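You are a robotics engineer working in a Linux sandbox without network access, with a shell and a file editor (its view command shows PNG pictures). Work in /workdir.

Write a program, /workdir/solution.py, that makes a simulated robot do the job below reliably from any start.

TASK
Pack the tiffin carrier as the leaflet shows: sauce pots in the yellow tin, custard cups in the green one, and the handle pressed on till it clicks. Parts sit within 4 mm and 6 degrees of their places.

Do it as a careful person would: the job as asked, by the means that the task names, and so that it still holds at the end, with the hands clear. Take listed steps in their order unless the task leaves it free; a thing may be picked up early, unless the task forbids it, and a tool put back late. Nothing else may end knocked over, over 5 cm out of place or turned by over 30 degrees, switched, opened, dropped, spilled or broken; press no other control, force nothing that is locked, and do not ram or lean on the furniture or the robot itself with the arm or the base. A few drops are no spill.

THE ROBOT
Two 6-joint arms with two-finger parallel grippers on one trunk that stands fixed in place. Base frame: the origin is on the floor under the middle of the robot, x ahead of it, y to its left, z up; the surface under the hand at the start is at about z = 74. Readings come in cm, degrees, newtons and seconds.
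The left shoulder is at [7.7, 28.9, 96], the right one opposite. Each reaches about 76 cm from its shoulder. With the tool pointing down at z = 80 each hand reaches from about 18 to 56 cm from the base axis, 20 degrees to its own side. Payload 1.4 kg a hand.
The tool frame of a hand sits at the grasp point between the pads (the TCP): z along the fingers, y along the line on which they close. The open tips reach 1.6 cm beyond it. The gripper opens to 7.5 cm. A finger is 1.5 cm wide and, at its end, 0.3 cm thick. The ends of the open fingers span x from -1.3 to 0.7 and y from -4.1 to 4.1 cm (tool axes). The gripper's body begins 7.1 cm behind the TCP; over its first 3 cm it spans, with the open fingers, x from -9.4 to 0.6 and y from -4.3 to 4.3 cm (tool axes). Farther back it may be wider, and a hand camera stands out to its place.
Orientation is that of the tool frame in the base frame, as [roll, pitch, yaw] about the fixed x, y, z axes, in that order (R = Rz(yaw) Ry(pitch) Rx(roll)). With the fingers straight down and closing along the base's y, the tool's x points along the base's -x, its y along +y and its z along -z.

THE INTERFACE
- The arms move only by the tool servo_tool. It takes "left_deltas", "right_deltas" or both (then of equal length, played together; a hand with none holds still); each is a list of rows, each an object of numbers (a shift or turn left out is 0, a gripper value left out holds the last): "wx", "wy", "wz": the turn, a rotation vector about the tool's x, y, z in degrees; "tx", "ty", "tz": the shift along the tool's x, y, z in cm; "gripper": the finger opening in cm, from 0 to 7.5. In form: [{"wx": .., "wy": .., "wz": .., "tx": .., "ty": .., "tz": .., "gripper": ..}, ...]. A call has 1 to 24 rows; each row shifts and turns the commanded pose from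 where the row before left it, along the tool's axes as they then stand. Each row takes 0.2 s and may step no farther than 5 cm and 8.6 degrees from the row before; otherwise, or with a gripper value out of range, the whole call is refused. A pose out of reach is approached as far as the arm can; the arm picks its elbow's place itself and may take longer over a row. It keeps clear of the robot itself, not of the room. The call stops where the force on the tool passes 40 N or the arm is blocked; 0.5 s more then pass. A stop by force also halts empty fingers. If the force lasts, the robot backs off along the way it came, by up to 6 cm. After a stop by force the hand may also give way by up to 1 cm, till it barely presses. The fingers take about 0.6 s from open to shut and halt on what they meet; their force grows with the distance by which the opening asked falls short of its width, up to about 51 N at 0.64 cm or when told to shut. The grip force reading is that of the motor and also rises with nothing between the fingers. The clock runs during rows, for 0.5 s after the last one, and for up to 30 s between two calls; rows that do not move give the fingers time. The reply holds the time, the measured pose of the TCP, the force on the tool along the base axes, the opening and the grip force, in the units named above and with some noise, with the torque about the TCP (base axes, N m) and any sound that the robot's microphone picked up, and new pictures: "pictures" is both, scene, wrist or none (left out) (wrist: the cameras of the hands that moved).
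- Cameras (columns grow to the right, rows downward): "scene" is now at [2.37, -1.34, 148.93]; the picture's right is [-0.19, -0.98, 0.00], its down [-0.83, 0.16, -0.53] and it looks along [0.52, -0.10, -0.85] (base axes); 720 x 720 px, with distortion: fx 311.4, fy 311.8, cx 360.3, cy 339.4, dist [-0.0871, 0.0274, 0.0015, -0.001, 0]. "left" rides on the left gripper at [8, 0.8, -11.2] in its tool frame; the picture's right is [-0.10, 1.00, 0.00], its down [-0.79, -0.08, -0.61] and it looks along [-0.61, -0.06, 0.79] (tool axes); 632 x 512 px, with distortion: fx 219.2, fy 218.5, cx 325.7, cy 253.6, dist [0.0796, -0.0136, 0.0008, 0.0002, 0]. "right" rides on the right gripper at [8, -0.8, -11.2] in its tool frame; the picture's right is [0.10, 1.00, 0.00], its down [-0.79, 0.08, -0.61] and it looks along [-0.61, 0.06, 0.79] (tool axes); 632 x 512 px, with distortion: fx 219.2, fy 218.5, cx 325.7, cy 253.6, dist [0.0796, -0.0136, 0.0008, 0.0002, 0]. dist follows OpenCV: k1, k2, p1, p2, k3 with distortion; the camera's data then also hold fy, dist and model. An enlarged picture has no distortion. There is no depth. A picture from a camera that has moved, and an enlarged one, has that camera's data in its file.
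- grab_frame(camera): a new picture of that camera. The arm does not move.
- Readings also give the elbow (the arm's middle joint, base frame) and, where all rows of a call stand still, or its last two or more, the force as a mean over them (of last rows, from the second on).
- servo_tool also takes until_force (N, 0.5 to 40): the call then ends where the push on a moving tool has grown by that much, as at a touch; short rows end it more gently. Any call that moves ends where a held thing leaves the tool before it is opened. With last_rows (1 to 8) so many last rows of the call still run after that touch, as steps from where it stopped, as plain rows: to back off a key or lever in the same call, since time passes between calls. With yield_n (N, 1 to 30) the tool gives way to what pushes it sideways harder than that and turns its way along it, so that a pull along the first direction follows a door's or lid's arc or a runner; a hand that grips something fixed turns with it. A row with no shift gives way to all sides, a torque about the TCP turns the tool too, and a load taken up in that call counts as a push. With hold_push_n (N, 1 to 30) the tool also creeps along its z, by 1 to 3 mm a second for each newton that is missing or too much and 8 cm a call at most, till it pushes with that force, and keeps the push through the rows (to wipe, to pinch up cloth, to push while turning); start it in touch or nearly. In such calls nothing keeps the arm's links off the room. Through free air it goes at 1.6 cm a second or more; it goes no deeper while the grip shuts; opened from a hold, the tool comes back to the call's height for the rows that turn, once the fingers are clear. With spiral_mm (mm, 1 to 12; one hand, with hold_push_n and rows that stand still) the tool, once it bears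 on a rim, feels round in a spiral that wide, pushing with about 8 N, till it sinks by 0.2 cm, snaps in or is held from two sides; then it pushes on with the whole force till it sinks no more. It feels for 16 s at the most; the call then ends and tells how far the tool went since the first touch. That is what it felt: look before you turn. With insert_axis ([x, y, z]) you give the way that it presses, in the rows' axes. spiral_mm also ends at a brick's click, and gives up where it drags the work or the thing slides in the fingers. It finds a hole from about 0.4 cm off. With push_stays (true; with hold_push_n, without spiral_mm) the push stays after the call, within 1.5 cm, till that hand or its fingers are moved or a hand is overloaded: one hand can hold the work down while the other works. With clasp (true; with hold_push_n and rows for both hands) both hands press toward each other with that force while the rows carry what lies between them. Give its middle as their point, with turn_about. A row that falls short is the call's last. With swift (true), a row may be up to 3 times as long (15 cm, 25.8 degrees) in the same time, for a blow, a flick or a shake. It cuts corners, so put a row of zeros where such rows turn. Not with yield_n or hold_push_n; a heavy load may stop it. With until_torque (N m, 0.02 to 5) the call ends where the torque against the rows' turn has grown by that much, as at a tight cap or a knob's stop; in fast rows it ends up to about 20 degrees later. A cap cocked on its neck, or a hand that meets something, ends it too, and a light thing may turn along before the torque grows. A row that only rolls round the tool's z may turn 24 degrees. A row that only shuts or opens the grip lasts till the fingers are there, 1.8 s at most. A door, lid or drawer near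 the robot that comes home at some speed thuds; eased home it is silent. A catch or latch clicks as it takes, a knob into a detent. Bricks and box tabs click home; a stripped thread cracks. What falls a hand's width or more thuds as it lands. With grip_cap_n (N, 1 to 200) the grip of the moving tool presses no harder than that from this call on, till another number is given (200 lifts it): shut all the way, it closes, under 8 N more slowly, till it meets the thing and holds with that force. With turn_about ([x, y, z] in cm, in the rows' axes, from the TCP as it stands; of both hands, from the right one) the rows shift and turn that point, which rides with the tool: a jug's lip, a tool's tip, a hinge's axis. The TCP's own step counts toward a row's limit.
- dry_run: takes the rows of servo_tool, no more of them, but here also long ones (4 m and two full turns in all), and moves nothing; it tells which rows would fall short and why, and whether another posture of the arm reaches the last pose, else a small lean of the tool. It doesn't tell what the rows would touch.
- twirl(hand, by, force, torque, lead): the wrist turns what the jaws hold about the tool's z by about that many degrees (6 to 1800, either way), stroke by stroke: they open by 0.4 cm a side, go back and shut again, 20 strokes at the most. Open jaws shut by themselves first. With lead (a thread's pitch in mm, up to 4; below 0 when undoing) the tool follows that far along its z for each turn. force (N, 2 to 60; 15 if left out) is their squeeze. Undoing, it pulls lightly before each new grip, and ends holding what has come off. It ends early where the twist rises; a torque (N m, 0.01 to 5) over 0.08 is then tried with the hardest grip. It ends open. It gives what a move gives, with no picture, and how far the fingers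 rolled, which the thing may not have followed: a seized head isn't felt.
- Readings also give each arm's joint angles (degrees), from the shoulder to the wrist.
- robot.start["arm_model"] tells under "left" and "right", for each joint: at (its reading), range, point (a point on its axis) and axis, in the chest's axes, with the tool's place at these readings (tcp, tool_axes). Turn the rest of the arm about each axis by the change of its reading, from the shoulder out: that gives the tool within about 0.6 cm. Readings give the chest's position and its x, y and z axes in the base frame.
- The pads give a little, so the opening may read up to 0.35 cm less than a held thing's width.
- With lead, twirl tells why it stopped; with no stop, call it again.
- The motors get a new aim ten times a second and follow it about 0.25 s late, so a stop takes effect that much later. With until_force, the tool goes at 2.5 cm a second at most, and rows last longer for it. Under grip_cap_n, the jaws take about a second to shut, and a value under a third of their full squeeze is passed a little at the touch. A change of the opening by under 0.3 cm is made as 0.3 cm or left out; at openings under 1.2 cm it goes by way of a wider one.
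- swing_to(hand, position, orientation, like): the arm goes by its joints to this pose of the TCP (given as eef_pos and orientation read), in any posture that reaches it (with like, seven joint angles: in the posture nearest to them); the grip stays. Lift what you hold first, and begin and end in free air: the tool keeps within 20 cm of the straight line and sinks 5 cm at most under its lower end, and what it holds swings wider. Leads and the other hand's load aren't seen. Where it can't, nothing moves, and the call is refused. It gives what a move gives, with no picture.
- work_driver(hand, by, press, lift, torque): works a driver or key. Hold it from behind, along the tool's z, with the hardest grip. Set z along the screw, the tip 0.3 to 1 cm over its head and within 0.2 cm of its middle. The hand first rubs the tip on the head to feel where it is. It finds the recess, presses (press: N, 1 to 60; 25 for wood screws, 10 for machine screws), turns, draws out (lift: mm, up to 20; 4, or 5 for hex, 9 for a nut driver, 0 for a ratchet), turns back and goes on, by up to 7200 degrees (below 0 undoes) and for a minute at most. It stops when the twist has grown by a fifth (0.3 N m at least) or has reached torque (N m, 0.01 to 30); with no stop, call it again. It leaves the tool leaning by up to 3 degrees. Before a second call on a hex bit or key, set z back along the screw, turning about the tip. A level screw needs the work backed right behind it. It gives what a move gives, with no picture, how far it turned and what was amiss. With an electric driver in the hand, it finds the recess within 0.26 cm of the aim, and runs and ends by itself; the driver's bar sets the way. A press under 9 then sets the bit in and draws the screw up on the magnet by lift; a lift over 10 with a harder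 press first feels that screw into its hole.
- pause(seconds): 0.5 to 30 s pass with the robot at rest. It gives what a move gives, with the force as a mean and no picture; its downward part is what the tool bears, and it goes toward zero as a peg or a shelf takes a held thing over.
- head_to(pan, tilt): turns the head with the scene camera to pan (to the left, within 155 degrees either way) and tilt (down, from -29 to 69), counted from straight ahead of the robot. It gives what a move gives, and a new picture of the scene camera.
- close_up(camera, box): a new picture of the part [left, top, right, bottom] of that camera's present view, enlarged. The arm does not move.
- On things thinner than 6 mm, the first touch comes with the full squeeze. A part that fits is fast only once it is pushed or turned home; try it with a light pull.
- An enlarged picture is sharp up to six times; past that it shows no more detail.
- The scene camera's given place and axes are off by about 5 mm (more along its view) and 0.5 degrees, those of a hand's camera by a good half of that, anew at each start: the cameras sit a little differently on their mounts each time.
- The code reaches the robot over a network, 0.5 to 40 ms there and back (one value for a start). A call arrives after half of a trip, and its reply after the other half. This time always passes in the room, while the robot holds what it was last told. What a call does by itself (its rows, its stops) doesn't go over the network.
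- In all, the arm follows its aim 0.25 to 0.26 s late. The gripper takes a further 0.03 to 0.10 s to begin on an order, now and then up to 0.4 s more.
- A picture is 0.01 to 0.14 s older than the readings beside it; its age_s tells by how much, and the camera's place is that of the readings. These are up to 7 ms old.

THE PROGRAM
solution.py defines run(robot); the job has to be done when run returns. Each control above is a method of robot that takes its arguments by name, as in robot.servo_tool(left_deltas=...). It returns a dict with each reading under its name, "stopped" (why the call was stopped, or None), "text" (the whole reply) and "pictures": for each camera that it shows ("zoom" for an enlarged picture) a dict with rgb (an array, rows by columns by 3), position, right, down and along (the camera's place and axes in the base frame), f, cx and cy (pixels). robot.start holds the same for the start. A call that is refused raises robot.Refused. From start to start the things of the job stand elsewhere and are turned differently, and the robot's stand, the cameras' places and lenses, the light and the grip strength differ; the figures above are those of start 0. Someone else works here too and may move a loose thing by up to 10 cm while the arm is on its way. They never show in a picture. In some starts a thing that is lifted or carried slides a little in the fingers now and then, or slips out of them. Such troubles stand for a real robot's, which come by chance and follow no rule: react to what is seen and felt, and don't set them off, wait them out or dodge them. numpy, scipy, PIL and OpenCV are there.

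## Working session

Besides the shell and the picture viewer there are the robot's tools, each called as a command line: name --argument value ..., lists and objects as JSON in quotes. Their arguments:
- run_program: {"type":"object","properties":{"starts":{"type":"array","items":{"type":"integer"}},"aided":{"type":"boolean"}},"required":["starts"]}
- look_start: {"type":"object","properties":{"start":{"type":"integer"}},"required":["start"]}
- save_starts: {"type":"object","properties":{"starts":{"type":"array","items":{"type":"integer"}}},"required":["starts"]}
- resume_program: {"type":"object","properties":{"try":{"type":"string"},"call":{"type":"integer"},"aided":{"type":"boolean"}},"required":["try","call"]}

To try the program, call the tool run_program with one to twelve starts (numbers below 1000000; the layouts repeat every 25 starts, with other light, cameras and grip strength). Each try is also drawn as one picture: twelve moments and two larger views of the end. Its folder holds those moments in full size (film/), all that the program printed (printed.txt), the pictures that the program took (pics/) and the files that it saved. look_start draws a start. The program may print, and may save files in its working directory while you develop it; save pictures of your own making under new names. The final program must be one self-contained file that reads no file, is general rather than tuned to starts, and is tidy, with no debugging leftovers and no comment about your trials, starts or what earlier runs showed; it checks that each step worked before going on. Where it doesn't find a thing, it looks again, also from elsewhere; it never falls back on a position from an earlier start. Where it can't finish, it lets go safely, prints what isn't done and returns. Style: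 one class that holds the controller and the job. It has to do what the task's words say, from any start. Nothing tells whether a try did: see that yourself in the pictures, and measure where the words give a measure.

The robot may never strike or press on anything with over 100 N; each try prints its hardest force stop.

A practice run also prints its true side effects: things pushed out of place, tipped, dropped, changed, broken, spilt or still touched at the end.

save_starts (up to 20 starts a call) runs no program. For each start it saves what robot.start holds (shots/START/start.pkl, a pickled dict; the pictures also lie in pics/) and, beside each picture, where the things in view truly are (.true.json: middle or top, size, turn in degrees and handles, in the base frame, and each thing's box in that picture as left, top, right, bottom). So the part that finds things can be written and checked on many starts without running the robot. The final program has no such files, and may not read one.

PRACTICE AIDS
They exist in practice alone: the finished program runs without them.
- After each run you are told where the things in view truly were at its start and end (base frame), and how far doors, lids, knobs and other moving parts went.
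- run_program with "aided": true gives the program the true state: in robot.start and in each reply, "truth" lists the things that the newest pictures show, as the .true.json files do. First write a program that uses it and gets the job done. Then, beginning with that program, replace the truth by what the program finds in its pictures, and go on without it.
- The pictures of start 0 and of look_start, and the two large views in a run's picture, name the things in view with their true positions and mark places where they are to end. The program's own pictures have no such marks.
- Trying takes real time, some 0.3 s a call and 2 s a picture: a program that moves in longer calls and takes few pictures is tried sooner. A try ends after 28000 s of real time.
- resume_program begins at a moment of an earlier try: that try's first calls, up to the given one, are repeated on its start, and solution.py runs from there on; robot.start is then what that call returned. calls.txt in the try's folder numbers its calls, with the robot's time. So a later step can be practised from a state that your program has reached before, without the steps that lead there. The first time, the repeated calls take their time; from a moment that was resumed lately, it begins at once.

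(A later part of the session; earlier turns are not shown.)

View /tmp/m.png

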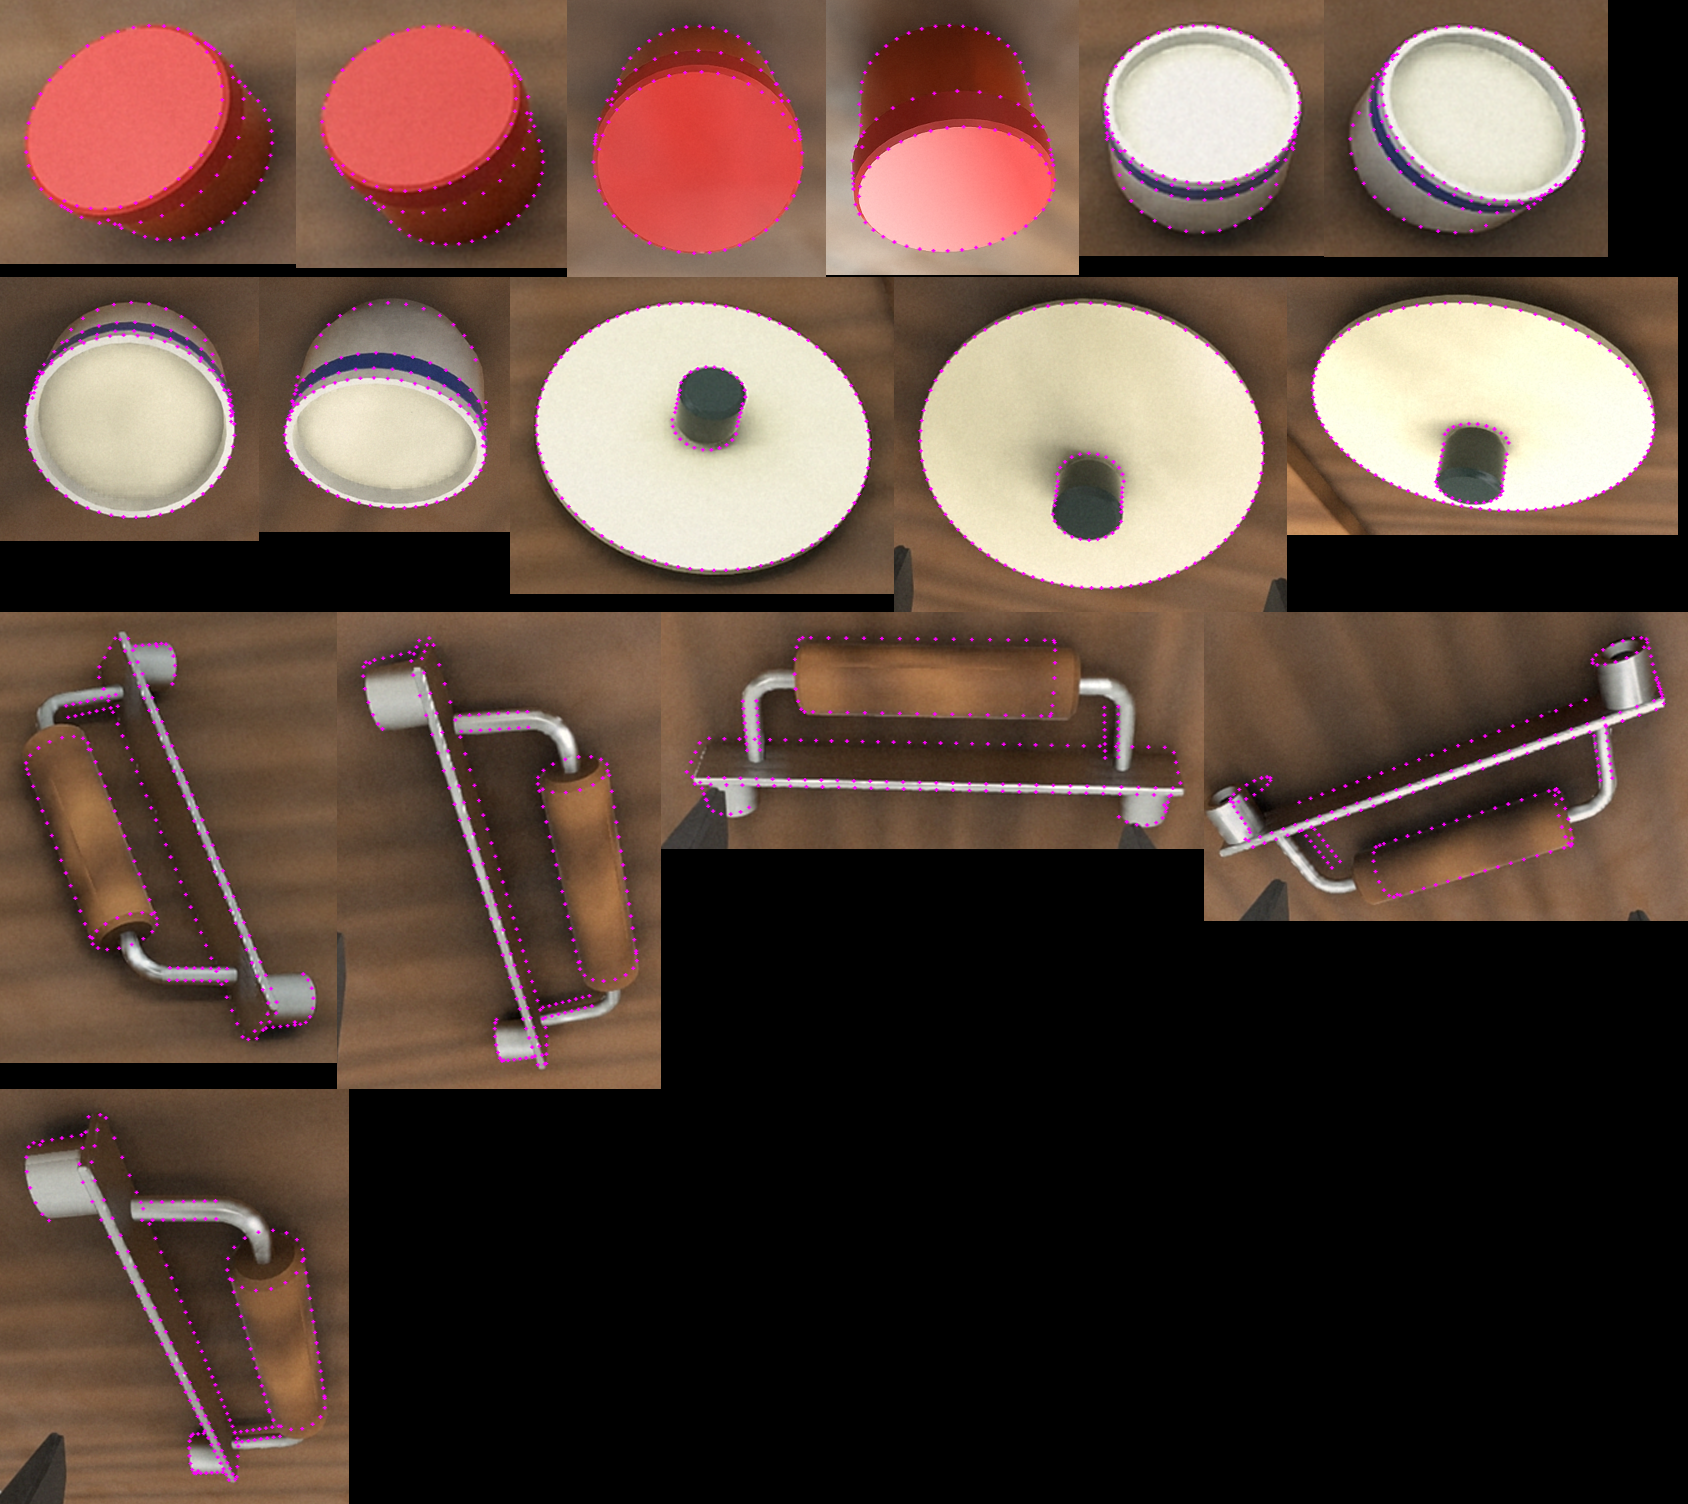

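```bash
cd /workdir; ls -la . dev runs shots; cat dev/base.py
```

```text
.:
total 40
drwxr-xr-x  7 agent agent 4096 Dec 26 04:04 .
drwxr-xr-x 22 root  root  4096 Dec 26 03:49 ..
drwxr-xr-x  3 agent agent 4096 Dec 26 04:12 dev
-rw-r--r--  1 agent agent  603 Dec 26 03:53 mont.py
drwxr-xr-x  2 agent agent 4096 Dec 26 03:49 pics
drwxr-xr-x 14 agent agent 4096 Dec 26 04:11 runs
drwxr-xr-x 15 agent agent 4096 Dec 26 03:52 shots
-rw-r--r--  1 agent agent 1569 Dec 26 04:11 solution.py
drwxr-xr-x  3 agent agent 4096 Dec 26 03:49 start0

dev:
total 68
drwxr-xr-x 3 agent agent 4096 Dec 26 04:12 .
drwxr-xr-x 7 agent agent 4096 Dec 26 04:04 ..
drwxr-xr-x 2 agent agent 4096 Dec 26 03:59 __pycache__
-rw-r--r-- 1 agent agent 4805 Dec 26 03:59 base.py
-rw-r--r-- 1 agent agent 2392 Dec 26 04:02 c1.py
-rw-r--r-- 1 agent agent 1491 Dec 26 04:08 c2.py
-rw-r--r-- 1 agent agent 2148 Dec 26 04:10 c3.py
-rw-r--r-- 1 agent agent 3486 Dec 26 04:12 c4.py
-rw-r--r-- 1 agent agent  985 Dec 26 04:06 id1.py
-rw-r--r-- 1 agent agent  246 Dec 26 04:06 id2.py
-rw-r--r-- 1 agent agent 1236 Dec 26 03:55 kin0.py
-rw-r--r-- 1 agent agent  636 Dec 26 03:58 v1.py
-rw-r--r-- 1 agent agent  602 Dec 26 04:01 v2.py
-rw-r--r-- 1 agent agent  557 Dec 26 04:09 v3.py
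-rw-r--r-- 1 agent agent 7327 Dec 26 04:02 vis.py

runs:
total 56
drwxr-xr-x 14 agent agent 4096 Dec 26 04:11 .
drwxr-xr-x  7 agent agent 4096 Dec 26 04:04 ..
drwxr-xr-x  4 agent agent 4096 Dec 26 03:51 001_start0
drwxr-xr-x  4 agent agent 4096 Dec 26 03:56 003_start0
drwxr-xr-x  4 agent agent 4096 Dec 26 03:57 004_start0
drwxr-xr-x  4 agent agent 4096 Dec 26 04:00 005_start0
drwxr-xr-x  4 agent agent 4096 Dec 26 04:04 006_start0
drwxr-xr-x  4 agent agent 4096 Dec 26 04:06 007_start0
drwxr-xr-x  4 agent agent 4096 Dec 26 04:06 007_start3
drwxr-xr-x  4 agent agent 4096 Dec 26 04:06 007_start5
drwxr-xr-x  4 agent agent 4096 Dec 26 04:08 008_start0
drwxr-xr-x  4 agent agent 4096 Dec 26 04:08 008_start2
drwxr-xr-x  4 agent agent 4096 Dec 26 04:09 009_start2
drwxr-xr-x  4 agent agent 4096 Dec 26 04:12 010_start5

shots:
total 60
drwxr-xr-x 15 agent agent 4096 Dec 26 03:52 .
drwxr-xr-x  7 agent agent 4096 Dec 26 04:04 ..
drwxr-xr-x  3 agent agent 4096 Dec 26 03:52 0
drwxr-xr-x  3 agent agent 4096 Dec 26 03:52 1
drwxr-xr-x  3 agent agent 4096 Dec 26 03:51 10
drwxr-xr-x  3 agent agent 4096 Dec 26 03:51 11
drwxr-xr-x  3 agent agent 4096 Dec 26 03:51 12
drwxr-xr-x  3 agent agent 4096 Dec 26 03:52 2
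drwxr-xr-x  3 agent agent 4096 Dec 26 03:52 3
drwxr-xr-x  3 agent agent 4096 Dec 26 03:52 4
drwxr-xr-x  3 agent agent 4096 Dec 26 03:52 5
drwxr-xr-x  3 agent agent 4096 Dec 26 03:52 6
drwxr-xr-x  3 agent agent 4096 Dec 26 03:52 7
drwxr-xr-x  3 agent agent 4096 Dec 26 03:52 8
drwxr-xr-x  3 agent agent 4096 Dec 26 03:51 9
import numpy as np, pickle, cv2, math
from scipy.spatial.transform import Rotation as Rot
np.set_printoptions(precision=2, suppress=True, linewidth=200)
SGN={'left':1,'right':-1}
def rv(v): return Rot.from_rotvec(v).as_matrix()
def RX(a): return rv([math.radians(a),0,0])
def RY(a): return rv([0,math.radians(a),0])
def RZ(a): return rv([0,0,math.radians(a)])
def T(R=np.eye(3),p=(0,0,0)):
    M=np.eye(4);M[:3,:3]=R;M[:3,3]=p;return M
inv=np.linalg.inv
DOWN=np.diag([-1.,1,-1])
def fk(q,side):
    s=SGN[side]
    j1,j2,j3,j4,j5,j6=np.radians(q)
    Rz=rv([0,0,-s*j1])
    d=lambda a:np.array([np.sin(a),0,np.cos(a)])
    w=np.array([2,0,0])+26.4*d(j2)+25.224*d(j2+j3-np.radians(13.79))+7.4*d(j2+j3+j4)
    R=rv([0,j2+j3+j4,0])@rv([-s*(j5-np.pi/2),0,0])@rv([0,0,-s*j6])
    return T(Rz@R,np.array([6,30*s,96])+Rz@(w+R@np.array([4.4,0,16.64])))
def pose_of(r,side):
    return T(Rot.from_euler('xyz',r[side+'_orientation'],degrees=True).as_matrix(),r[side+'_eef_pos'])
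def rows_between(A,B,step=2.5,turn=6.0,n=None):
    rot=Rot.from_matrix(A[:3,:3].T@B[:3,:3]).as_rotvec()
    if n is None: n=max(1,math.ceil(np.linalg.norm(B[:3,3]-A[:3,3])/step),math.ceil(np.degrees(np.linalg.norm(rot))/turn))
    rows=[];P=A
    for k in range(1,n+1):
        Q=T(A[:3,:3]@rv(rot*k/n),A[:3,3]+(B[:3,3]-A[:3,3])*k/n)
        D=inv(P)@Q;w=Rot.from_matrix(D[:3,:3]).as_rotvec(degrees=True)
        rows.append(dict(wx=float(w[0]),wy=float(w[1]),wz=float(w[2]),tx=float(D[0,3]),ty=float(D[1,3]),tz=float(D[2,3])));P=Q
    return rows
def diff(A,B):
    return np.r_[B[:3,3]-A[:3,3],Rot.from_matrix(B[:3,:3]@A[:3,:3].T).as_rotvec(degrees=True)]
class Dev:
    def __init__(s,robot):
        s.robot=robot;s.r=robot.start;s.cmd={h:pose_of(s.r,h) for h in SGN}
    def pose(s,h): return pose_of(s.r,h)
    def servo(s,h,rows,**kw):
        for i in range(0,len(rows),24):
            s.r=s.robot.servo_tool(**{h+'_deltas':rows[i:i+24]},**kw)
            if s.r['stopped']: print('STOPPED',s.r['stopped']);break
        return s.r
    def move(s,h,B,step=2.5,turn=6.0,**kw):
        s.servo(h,rows_between(s.cmd[h],B,step,turn),**kw);s.cmd[h]=B
    def grip(s,h,g,n=1,**kw): return s.servo(h,[dict(gripper=g)]*n,**kw)
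    def show(s,h,tag=''):
        print(tag,'t',s.r['clock'],h,'pos',s.pose(h)[:3,3],'err',diff(s.cmd[h],s.pose(h)),'F',s.r[h+'_contact_force'],'q',np.delete(s.r[h+'_joint angles'],2),'g',s.r[h+'_opening'],s.r[h+'_finger_force'])
LO=np.array([-148,-88,2,-88,2,-118.]);HI=np.array([173,118,175,88,178,118.])
def ik(P,side,check=True):
    s=SGN[side]
    W=P[:3,3]-16.64*P[:3,2]-4.4*P[:3,0]-np.array([6,30*s,96])
    az=math.atan2(W[1],W[0])
    th,a,b=Rot.from_matrix(rv([0,0,-az])@P[:3,:3]).as_euler('YXZ')
    th%=2*math.pi
    u=math.hypot(W[0],W[1])-2-7.4*math.sin(th);v=W[2]-7.4*math.cos(th)
    c=(u*u+v*v-26.4**2-25.224**2)/(2*26.4*25.224)
    if abs(c)>1: return None
    e=math.acos(c)
    j2=math.atan2(u,v)-math.atan2(25.224*math.sin(e),26.4+25.224*math.cos(e))
    j3=e+math.radians(13.79)
    q=np.degrees([-s*az,j2,j3,th-j2-j3,math.pi/2-s*a,-s*b])
    if check and ((q<LO).any() or (q>HI).any()): return None
    return q
def jrows(side,qa,qb,step=3.5,turn=7.5):
    n=1
    while True:
        Ps=[fk(qa+(qb-qa)*k/n,side) for k in range(n+1)]
        D=[diff(a,b) for a,b in zip(Ps,Ps[1:])]
        if max(np.linalg.norm(x[:3]) for x in D)<=step and max(np.linalg.norm(x[3:]) for x in D)<=turn: break
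        n+=1
    return [rows_between(a,b,n=1)[0] for a,b in zip(Ps,Ps[1:])]
def jmove(s,h,q,**kw):
    q=np.array(q,float)
    s.servo(h,jrows(h,ik(s.cmd[h],h,False),q)+[{}],**kw);s.cmd[h]=fk(q,h)
Dev.jmove=jmove
def project(pic,X):
    X=np.asarray(X,float)
    R=np.array([pic['right'],pic['down'],pic['along']])
    c=(X-pic['position'])@R.T
    x=c[...,0]/c[...,2];y=c[...,1]/c[...,2]
    if pic.get('dist') is not None:
        k1,k2,p1,p2,k3=pic['dist'];r2=x*x+y*y;g=1+k1*r2+k2*r2*r2+k3*r2**3
        x,y=x*g+2*p1*x*y+p2*(r2+2*x*x),y*g+p1*(r2+2*y*y)+2*p2*x*y
    return np.stack([pic['f']*x+pic['cx'],pic.get('fy',pic['f'])*y+pic['cy']],-1)
def zoom_at(s,cam,pic,X,half):
    u,v=project(pic,X);H,W=pic['rgb'].shape[:2]
    hx=half;hy=half*H/W
    u=min(max(u,hx),W-hx);v=min(max(v,hy),H-hy)
    return s.robot.close_up(camera=cam,box=[int(u-hx),int(v-hy),int(u+hx),int(v+hy)])['pictures']['zoom']
Dev.zoom_at=zoom_at
def loadpic(path):
    import json
    from PIL import Image
    p=json.load(open(path+'.json'))
    for k in ('position','right','down','along'): p[k]=np.array(p[k])
    p['rgb']=np.array(Image.open(path+'.png').convert('RGB'))
    return p
def tool(p,heading,tilt=0):
    """heading: direction in which the camera looks; tilt: fingers lean that way"""
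    return T(RZ(heading)@RY(-tilt)@DOWN,p)
def truth(r,name): return [t for t in r['truth'] if t['name']==name]
```

```bash
cd /workdir; cat dev/vis.py; echo ------; cat dev/c2.py; echo ------; cat dev/c3.py; echo -----; cat dev/c4.py; echo -----; cat solution.py
```

```text
from base import *
from scipy.spatial import ConvexHull
def unit(v): return v/np.linalg.norm(v,axis=-1,keepdims=True)
def apply(M,X): return X@M[:3,:3].T+M[:3,3]
def ring(radius,z,x=0.,bright=0,n=72,thick=0.,side=0):
    a=(np.arange(n)+.5)*2*np.pi/n
    out=np.c_[np.cos(a),np.sin(a),0*a]
    return np.c_[radius*out+[x,0,z],np.cross([0,0,1],out),np.tile([thick,bright,side],(n,1))]
def line(a,b,bright=0,n=10,thick=0.,side=0):
    a,b=np.array(a,float),np.array(b,float)
    t=(np.arange(n)[:,None]+.5)/n
    return np.c_[a+t*(b-a),np.tile(np.r_[unit(b-a),thick,bright,side],(n,1))]
def flanks(a,b,radius,n=10):
    return np.vstack([line(a,b,0,n,radius),line(b,a,0,n,radius)])
def solid(points,hollow=False):
    pl=np.unique(np.round(ConvexHull(points).equations,4),axis=0)
    return pl,hollow
def drum(r0,z0,z1,x=0.,r1=None,n=24):
    return np.vstack([ring(r0,z0,x,n=n)[:,:3],ring(r1 or r0,z1,x,n=n)[:,:3]])
def block(xs,ys,zs): return np.array([[x,y,z] for x in xs for y in ys for z in zs],float)
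def hidden(points,eye,solids):
    out=np.zeros(len(points),bool)
    way=unit(eye-points);far=np.linalg.norm(eye-points,axis=1)
    for pl,hollow in solids:
        gap=points@pl[:,:3].T+pl[:,3]+0.03
        rate=way@pl[:,:3].T
        t=-gap/np.where(np.abs(rate)<1e-9,1e-9,rate)
        leave=np.where(rate>=0,t,np.inf)
        enter=np.maximum(np.where(rate<0,t,-np.inf).max(1),0)
        hit=np.minimum(leave.min(1),far)-enter>0.05
        if hollow: hit&=(enter>0)|(pl[leave.argmin(1),2]<0.99)
        out|=hit
    return out
def cam_pose(pic): return T(np.c_[pic['right'],pic['down'],pic['along']],pic['position'])
def pixels(pic,c):
    x=c[...,0]/c[...,2];y=c[...,1]/c[...,2]
    if pic.get('dist') is not None:
        k1,k2,p1,p2,k3=pic['dist'];r2=x*x+y*y;g=1+k1*r2+k2*r2*r2+k3*r2**3
        x,y=x*g+2*p1*x*y+p2*(r2+2*x*x),y*g+p1*(r2+2*y*y)+2*p2*x*y
    return np.stack([pic['f']*x+pic['cx'],pic.get('fy',pic['f'])*y+pic['cy']],-1)
def all_edges(shape,eye):
    e=shape['edges'].copy();t=e[:,3:6]
    v=eye-e[:,:3];v-=t*(v*t).sum(1,keepdims=True)
    c=np.clip(e[:,6:7]/np.linalg.norm(v,axis=1,keepdims=True),-1,1);v=unit(v)
    e[:,:3]+=e[:,6:7]*(c*v+np.sqrt(1-c*c)*np.cross(t,v))
    return e
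def trace(pic,M,e):
    c=apply(M,e[:,:3]);uv=pixels(pic,c)
    t=unit(pixels(pic,c+.01*e[:,3:6]@M[:3,:3].T)-uv)
    return c,uv,t[:,::-1]*[-1,1]
def smooth(pic):
    if 'smooth' not in pic: pic['smooth']=cv2.GaussianBlur(pic['rgb'].astype(np.float32),(0,0),0.9)
    return pic['smooth']
def edge_hits(pic,uv,n,bright,reach):
    offs=np.arange(-reach-2,reach+3)
    t=n[:,::-1]*[1,-1]
    prof=0
    for s in (-1.5,0,1.5):
        g=(uv[:,None]+offs[:,None]*n[:,None]+s*t[:,None]).astype(np.float32)
        prof=prof+cv2.remap(smooth(pic),g[...,0],g[...,1],cv2.INTER_LINEAR,borderMode=cv2.BORDER_REPLICATE)/3
    grad=(prof[:,2:]-prof[:,:-2])/2
    st=np.where(bright[:,None]!=0,bright[:,None]*grad.mean(-1),np.sqrt((grad**2).mean(-1)))
    l,m,r=st[:,:-2],st[:,1:-1],st[:,2:]
    o=offs[2:-2]
    sc=np.where((m>=l)&(m>r)&(m>2),m/(m+8)*np.exp(-0.5*(o/(0.7*reach))**2),0)
    k=sc.argmax(1);i=np.arange(len(k))
    l,m,r=l[i,k],m[i,k],r[i,k]
    off=o[k]+np.clip(0.5*(l-r)/np.minimum(l-2*m+r,-1e-6),-.5,.5)
    return off,np.where(sc[i,k]>0,m/(np.abs(m)+8),0)
def visible(pic,M,shape,extra=()):
    eye=inv(M)[:3,3];e=all_edges(shape,eye)
    c,uv,n=trace(pic,M,e);H,W=pic['rgb'].shape[:2]
    ok=(c[:,2]>1)&(uv>3).all(1)&(uv<[W-4,H-4]).all(1)&~hidden(e[:,:3],eye,shape['solids'])
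    ok&=e[:,8]*(np.cross(e[:,3:6],[0,0,1])*(eye-e[:,:3])).sum(1)>=0
    if extra: ok&=~hidden(c,np.zeros(3),extra)
    return e,ok
def best_shift(pic,uv,n,bright,reach,step=2):
    im=cv2.GaussianBlur(smooth(pic),(0,0),step*0.6)
    gy,gx=np.gradient(im,axis=(0,1));H,W=im.shape[:2]
    s=np.arange(-reach,reach+1,step)
    score=np.zeros((len(s),len(s)))
    for (u,v),(a,b),br in zip(np.round(uv).astype(int),n,bright):
        ix=np.ix_(np.clip(v+s,0,H-1),np.clip(u+s,0,W-1))
        g=a*gx[ix]+b*gy[ix]
        g=np.maximum(br*g.mean(-1),0) if br else np.sqrt((g*g).mean(-1))
        score+=g/(g+5)
    j,i=np.unravel_index(score.argmax(),score.shape)
    return np.array([s[i],s[j]])
def fit1(pic,M,shape,sig=(2,2,2,6,6,6),shift=0,reaches=(12,8,6,4,3,3),extra=()):
    M0=M.copy()
    if shift:
        e,ok=visible(pic,M,shape,extra);c,uv,n=trace(pic,M,e[ok])
        s=best_shift(pic,uv,n,e[ok,7],shift)
        a=unit(c.mean(0));b=unit(np.r_[c.mean(0)[:2]+s/pic['f']*c[:,2].mean(),c[:,2].mean()])
        M=T(rv(np.cross(a,b)))@M
    W0=np.diag(1/np.r_[sig[:3],np.radians(sig[3:])]**2)
    for reach in reaches:
        e,ok=visible(pic,M,shape,extra);e=e[ok];c,uv,n=trace(pic,M,e)
        off,w0=edge_hits(pic,uv,n,e[:,7],reach)
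        g=pic['f']/c[:,2:]*np.c_[n,-(n*c[:,:2]).sum(1)/c[:,2]]@M[:3,:3]
        J=np.c_[g,np.cross(e[:,:3],g)]
        D=inv(M)@M0;x0=np.r_[D[:3,3],Rot.from_matrix(D[:3,:3]).as_rotvec()]
        x=np.zeros(6)
        for sc in (reach/2,reach/4,reach/5):
            w=w0/(1+((off-J@x)/sc)**2)**2/max(1,reach/3)**2
            x=np.linalg.solve(J.T@(w[:,None]*J)+W0,J.T@(w*off)+W0@x0)
        M=M@T(rv(x[3:]),x[:3])
    return M,np.mean((np.abs(off)<1.2)&(w0>.2))
def draw(pic,M,shape,scale=2,crop=True,im=None):
    e,ok=visible(pic,M,shape);c,uv,n=trace(pic,M,e[ok])
    if im is None: im=cv2.resize(pic['rgb'],None,fx=scale,fy=scale,interpolation=cv2.INTER_CUBIC)
    P=(uv+.5)*scale-.5
    for p in P: cv2.circle(im,(int(p[0]*8),int(p[1]*8)),10,(255,0,255),-1,cv2.LINE_AA,3)
    if crop:
        a=np.maximum(P.min(0)-25,0).astype(int);b=(P.max(0)+25).astype(int);im=im[a[1]:b[1],a[0]:b[0]]
    return im
def sheet(ims,path='/tmp/m.png',width=1600):
    from PIL import Image
    x=y=h=0;pos=[]
    for im in ims:
        if x+im.shape[1]>width and x: x=0;y+=h;h=0
        pos.append((x,y));x+=im.shape[1];h=max(h,im.shape[0])
    M=Image.new('RGB',(max(p[0]+i.shape[1] for p,i in zip(pos,ims)),y+h))
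    for im,p in zip(ims,pos): M.paste(Image.fromarray(im),p)
    M.save(path)
def calib(make,par,free,obs,rounds=4,sig=0.15):
    """obs: list of [pic, M]; refines the free dimensions and the poses together."""
    from scipy.optimize import least_squares
    par=dict(par)
    for rd in range(rounds):
        sh=make(par);hits=[]
        for o in obs:
            pic,M=o[:2];e,ok=visible(pic,M,sh);c,uv,n=trace(pic,M,e)
            off,w=edge_hits(pic,uv,n,e[:,7],5 if rd<rounds-2 else 3);hits.append((uv+off[:,None]*n,n,np.sqrt(w)*ok))
        p0=np.array([par[k] for k in free])
        def res(x):
            sh=make({**par,**dict(zip(free,x))});out=[(x[:len(free)]-p0)/sig]
            for i,(o,(h,n,w)) in enumerate(zip(obs,hits)):
                y=x[len(free)+6*i:][:6];M=o[1]@T(rv(y[3:]),y[:3])
                e=all_edges(sh,inv(M)[:3,3]);out+=[w*((pixels(o[0],apply(M,e[:,:3]))-h)*n).sum(1),y*[1,1,1,20,20,20]]
            return np.concatenate(out)
        r=least_squares(res,np.r_[p0,np.zeros(6*len(obs))],loss='cauchy',f_scale=0.7,x_scale='jac',max_nfev=12)
        par.update(zip(free,r.x))
        for i,o in enumerate(obs):
            y=r.x[len(free)+6*i:][:6];o[1]=o[1]@T(rv(y[3:]),y[:3])
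    print({k:round(float(v),3) for k,v in par.items()})
    return par
def describe(W): 
    return 'p %s rpy %s'%(W[:3,3],Rot.from_matrix(W[:3,:3]).as_euler('xyz',degrees=True))
------
import sys; sys.path.insert(0,'/workdir/dev')
from vis import *
def tin(p,div=True):
    e=[ring(p['ri'],p['zi'],bright=-1,n=90,side=-1),ring(p['rn'],5,bright=-1,n=90,side=1),ring(5.5,p['zo'],n=60,side=1),ring(p['rf'],4.95,n=60,side=-1),ring(p['rb'],p['zb'],n=60,side=1),flanks([0,0,.8],[0,0,4.4],p['rb'],10)]
    so=[solid(drum(5.3,0.5,4.85),True)]
    for s in (-1,1):
        e+=[ring(p['rl'],p['zl'],s*p['xl'],n=24),ring(p['rh'],p['zl'],s*p['xl'],bright=1,n=16),ring(p['rl'],p['zl0'],s*p['xl'],n=16,side=1)]
        so+=[solid(drum(1.1,p['zl0'],p['zl'],s*6.7))]
        if div: e+=[line([s*p['dt'],-4.9*s,p['dz']],[s*p['dt'],4.9*s,p['dz']],-1,20)]
    return dict(edges=np.vstack(e),solids=so)
par=dict(ri=5.2,zi=4.85,rn=5.2,zo=4.85,rf=5.45,rb=5.42,zb=.6,rl=1.1,zl=4.3,zl0=3.3,xl=6.7,rh=.42,dt=.15,dz=3.35)
logs=[pickle.load(open(f'runs/008_start{s}/log.pkl','rb')) for s in (0,2)]
obs=[]
for log in logs:
  for tag,g,r,pic,qc in log:
    W=T(RZ(g['yaw']),g['centre'][:2]+[74]);M=inv(cam_pose(pic))@W
    M,q=fit1(pic,M,tin(par),shift=90,sig=(2,2,2,3,3,3),reaches=(20,14,12,8,6,4,3,3));obs.append([pic,M,tag,W,r,q])
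sub=[o for o in obs if o[2][0]!='J'][::2]
par=calib(tin,par,['ri','zi','rn','zo','rf','rb','zb','rl','zl','zl0','rh','dz','dt'],sub,4)
for pic,M,tag,W,r,q in obs:
    M,q=fit1(pic,M,tin(par),reaches=(8,6,4,3,3,3))
    R=pose_of(r,'right');true=W@inv(M)@inv(cam_pose(pic))@R
    print('%-10s'%tag,'%.2f'%q,'dq',ik(true,'right',False)-ik(R,'right',False),'d',diff(R,true))
------
import sys; sys.path.insert(0,'/workdir/dev')
from vis import *
from scipy.optimize import least_squares
V0=np.array([[-5,0.2,-2.7],[-1.3,0,0.4],[-.4,0,1.6],[.4,0,1.6],[.4,.3,1.6],[.55,.6,-.4],[.6,2.0,-3.6]])
NS=[14,7,4,3,10,14]
def fingers(V,g):
    e=[]
    for s in (1,-1):
        P=((V+[0,g/2,0])*[1,s,1])
        for a,b,n in zip(P,P[1:],NS): e.append(line(a,b,0,n) if s>0 else line(b,a,0,n))
    return dict(edges=np.vstack(e),solids=[])
obs=[];keys={}
for h,g,r,z in pickle.load(open('runs/009_start2/log.pkl','rb')):
    obs.append((z,inv(cam_pose(z))@pose_of(r,h),r[h+'_opening'],keys.setdefault((2,h),len(keys))))
for i in range(13):
    s=pickle.load(open(f'shots/{i}/start.pkl','rb'))
    for h in SGN:
        z=s['pictures'][h];obs.append((z,inv(cam_pose(z))@pose_of(s,h),7.5,keys.setdefault((i,h),len(keys))))
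Y=np.zeros((len(keys),6))
D=lambda y:T(rv(y[3:]),y[:3])
for pic,M,g,k in obs:
    if not Y[k].any():
        M2,q=fit1(pic,M,fingers(V0,g),sig=(.3,.3,.3,.2,.2,.2),shift=int(pic['f']/20),reaches=(6,4,4,3,3));Y[k,:3]=(M2@inv(M))[:3,3]+(M2@inv(M))[:3,:3]@M[:3,3]-M[:3,3]
V=V0.copy()
for rd in range(7):
    hits=[]
    for pic,M,g,k in obs:
        e=fingers(V,g)['edges'];c,uv,n=trace(pic,D(Y[k])@M,e);off,w=edge_hits(pic,uv,n,e[:,7],(8 if rd<3 else 4) if pic['f']>300 else 3);hits.append((uv+off[:,None]*n,n,np.sqrt(w)))
    def res(x):
        V=x[:21].reshape(7,3);Y=x[21:].reshape(-1,6);S={g:fingers(V,g)['edges'][:,:3] for g in {o[2] for o in obs}}
        sg=np.full((7,3),.15);sg[1:4,1]=.01;sg[2:5,2]=.01
        out=[((V-V0)/sg).ravel(),(Y/[.3,.3,.3,.004,.004,.004]).ravel(),Y.mean(0)*[100,100,100,5000,5000,5000]]
        for (pic,M,g,k),(hh,n,w) in zip(obs,hits): out.append(w*((pixels(pic,apply(D(Y[k])@M,S[g]))-hh)*n).sum(1))
        return np.concatenate(out)
    r=least_squares(res,np.r_[V.ravel(),Y.ravel()],loss='soft_l1',f_scale=.5,x_scale='jac',max_nfev=6);V=r.x[:21].reshape(7,3);Y=r.x[21:].reshape(-1,6)
print(V.round(2).tolist());print(Y[:,:3].std(0),np.degrees(Y[:,3:].std(0)));print(Y[:,:3].T)
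sheet([draw(pic,D(Y[k])@M,fingers(V,g),0.9 if pic["f"]>300 else 2) for pic,M,g,k in obs[1:7]],width=1700)
-----
import sys; sys.path.insert(0,'/workdir/dev')
from vis import *
log=pickle.load(open('runs/010_start5/log.pkl','rb'))
def pot(p):
    return dict(edges=np.vstack([ring(p['rt'],2.9,n=40,side=1),ring(p['rf'],2.85,n=40,side=-1),ring(p['rb'],0.05,n=40,side=1),ring(2.1,p['zl'],n=30,side=1),flanks([0,0,2.2],[0,0,2.75],2.1,4),flanks([0,0,.2],[0,0,2],p['rm'],6)]),solids=[solid(drum(2.05,2.2,2.8))])
def cup(p):
    return dict(edges=np.vstack([ring(p['rt'],2.7,n=50),ring(p['rb'],p['zb'],n=30,side=1),ring(p['r1'],p['z1'],n=36,side=1,bright=-1),ring(p['r1'],p['z0'],n=36,side=1,bright=1),flanks([0,0,1.2],[0,0,2.6],p['rm'],6)]),solids=[solid(drum(1.9,1,2.65))])
def lid(p):
    return dict(edges=np.vstack([ring(p['r'],p['z'],n=90,bright=-1),ring(p['rk'],p['zk'],n=24,side=-1,bright=1),ring(p['rs'],p['zs'],n=24,side=1,bright=1),flanks([0,0,1.5],[0,0,2.9],p['rw'],6)]),solids=[solid(drum(.9,1,3.1))])
def handle(p):
    z0,z1,w,l=p['z0'],p['z1'],1.0,7.7
    e=[line([-l,y,z],[l,y,z],0,30) for y in(-w,w) for z in(z0,z1)]+[flanks([-p['gl'],0,p['gz']],[p['gl'],0,p['gz']],p['gr'],14)]
    so=[solid(block((-l,l),(-w,w),(z0,z1))),solid(drum(p['gr']-.03,-p['gl'],p['gl'])@RY(90).T+[0,0,p['gz']])]
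    for s in(-1,1):
        g=ring(p['gr'],s*p['gl'],n=16);g[:,:3]=g[:,:3]@RY(90).T+[0,0,p['gz']];g[:,3:6]=g[:,3:6]@RY(90).T
        e+=[ring(p['sr'],0,s*p['sx'],n=16),flanks([s*p['sx'],0,.1],[s*p['sx'],0,z0-.1],p['sr'],5),flanks([s*p['x0'],0,z1+.2],[s*p['x1'],0,4],p['wr'],8),g,line([s*l,-w,z0],[s*l,w,z0],0,4),line([s*l,-w,z1],[s*l,w,z1],0,4)]
        so+=[solid(drum(p['sr']-.02,0,z0,s*6.7))]
    return dict(edges=np.vstack(e),solids=so)
def frame(p):
    e=[ring(5.4,p['h'],n=80,bright=-1)];so=[solid(drum(5.38,0,p['h']))]
    for s in (-1,1):
        w,h=p['w'],p['ht']
        c=[[s*5.6,-w*s,h],[s*p['l'],-w*s,h],[s*p['l'],w*s,h],[s*5.6,w*s,h]]
        e+=[line(a,b,-1,6) for a,b in zip(c,c[1:])]+[flanks([s*p['x'],0,1],[s*p['x'],0,17.2],p['rr'],30),ring(.2,p['top'],s*p['x'],n=8,side=-1)]
        so+=[solid(drum(.27,0,17.4,s*6.7,n=8)),solid(block((s*5,s*7.9),(-w,w),(0,h)))]
    return dict(edges=np.vstack(e),solids=so)
J={'sauce pot':(pot,dict(rt=2.05,rf=2.08,rb=1.85,zl=2.15,rm=1.95),1.45),'custard cup':(cup,dict(rt=2.1,rb=1.6,zb=.1,r1=2.08,z1=2.4,z0=2.05,rm=2.05),1.35),'cream lid':(lid,dict(r=5.5,z=.9,rk=.95,zk=3.1,rs=.9,zs=1.2,rw=1.),1.6),
 'carrier handle':(handle,dict(z0=1.4,z1=1.7,gl=3.6,gz=4.8,gr=1.,sr=.8,sx=6.7,x0=5.4,x1=5.2,wr=.25),2.9),'carrier frame':(frame,dict(h=.5,w=1.1,ht=.5,l=7.9,x=6.7,rr=.3,top=17.6),8.85)}
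def truepose(t,zc):
    return T(RZ(t['yaw'])@RX(t['tilt']*t.get('sgn',1)),t['centre'])@T(p=[0,0,-zc])
if __name__=='__main__':
  ims=[]
  for name in sys.argv[1:]:
    make,par,zc=J[name];obs=[]
    for t,h,r,pic in log:
        if t['name']!=name: continue
        best=None
        for sg in ((1,-1) if 'handle' in name else (1,)):
            M,q=fit1(pic,inv(cam_pose(pic))@truepose(dict(t,sgn=sg),zc),make(par),shift=120 if h!='scene' else 40,sig=(1,1,1,2,2,2),reaches=(20,14,12,8,6,4,3,3))
            if best is None or q>best[1]: best=M,q,sg
        obs.append([pic,best[0]]);print(h,'%.2f'%best[1],best[2],describe(cam_pose(pic)@best[0]))
    par=calib(make,par,list(par),obs,6,0.1)
    for pic,M in obs:
        M,q=fit1(pic,M,make(par),reaches=(4,3,3));print('   %.2f'%q,describe(cam_pose(pic)@M))
        s=abs(M[2,3])/pic['f']*(45 if 'pot' in name or 'cup' in name else 30)
        ims.append(draw(pic,M,make(par),s))
  sheet(ims,width=1700)
-----
import sys, os
sys.path.insert(0,'/workdir/dev')
from base import *
def run(robot):
    d=Dev(robot);log=[]
    def shot(h,t,half):
        pic=robot.start['pictures'][h]
        d.servo(h,[{}]*2)
        C=d.pose(h)@inv(pose_of(robot.start,h))
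        p=dict(pic,position=C[:3,:3]@pic['position']+C[:3,3],**{k:C[:3,:3]@pic[k] for k in('right','down','along')})
        log.append((t,h,d.r,d.zoom_at(h,p,t['centre'],half)))
    d.jmove('right',[-35,0,95,80,90,0]); d.jmove('left',[-20,-10,100,80,90,0])
    r=robot.grab_frame(camera='scene');sc=r['pictures']['scene']
    for t in r['truth']:
        if t['name'] in('carrier frame','carrier handle','cream lid','sauce pot','custard cup'): log.append((t,'scene',r,d.zoom_at('scene',sc,t['centre'],58)))
    for h,name,half,views in (('left','sauce pot',60,((0,0,84,3),(40,30,83,3))),('right','custard cup',60,((0,0,84,3),(-40,30,84,3))),('right','carrier handle',130,((0,10,85,4),(-80,10,85,4),(80,10,85,4),(0,35,84,4))),('right','cream lid',110,((0,15,85,4),(-30,38,84,5))),('right','carrier frame',130,((0,0,98,6),(-60,15,98,6),(0,35,97,8)))):
        t=min(truth(r,name),key=lambda t:t['centre'][0]);c=np.array(t['centre'])
        az=math.degrees(math.atan2(c[1]-30*SGN[h],c[0]-6))
        for hd,tl,z,back in views:
            P=tool([c[0],c[1],z],az+hd,tl);P[:3,3]-=RZ(az+hd)@[back,0,0];q=ik(P,h)
            if q is None: print('no',name,hd,tl);continue
            if z>95: d.move(h,T(p=[0,0,max(0,97-d.cmd[h][2,3])])@d.cmd[h])
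            d.jmove(h,q);shot(h,t,half)
    pickle.dump(log,open('log.pkl','wb'))
```

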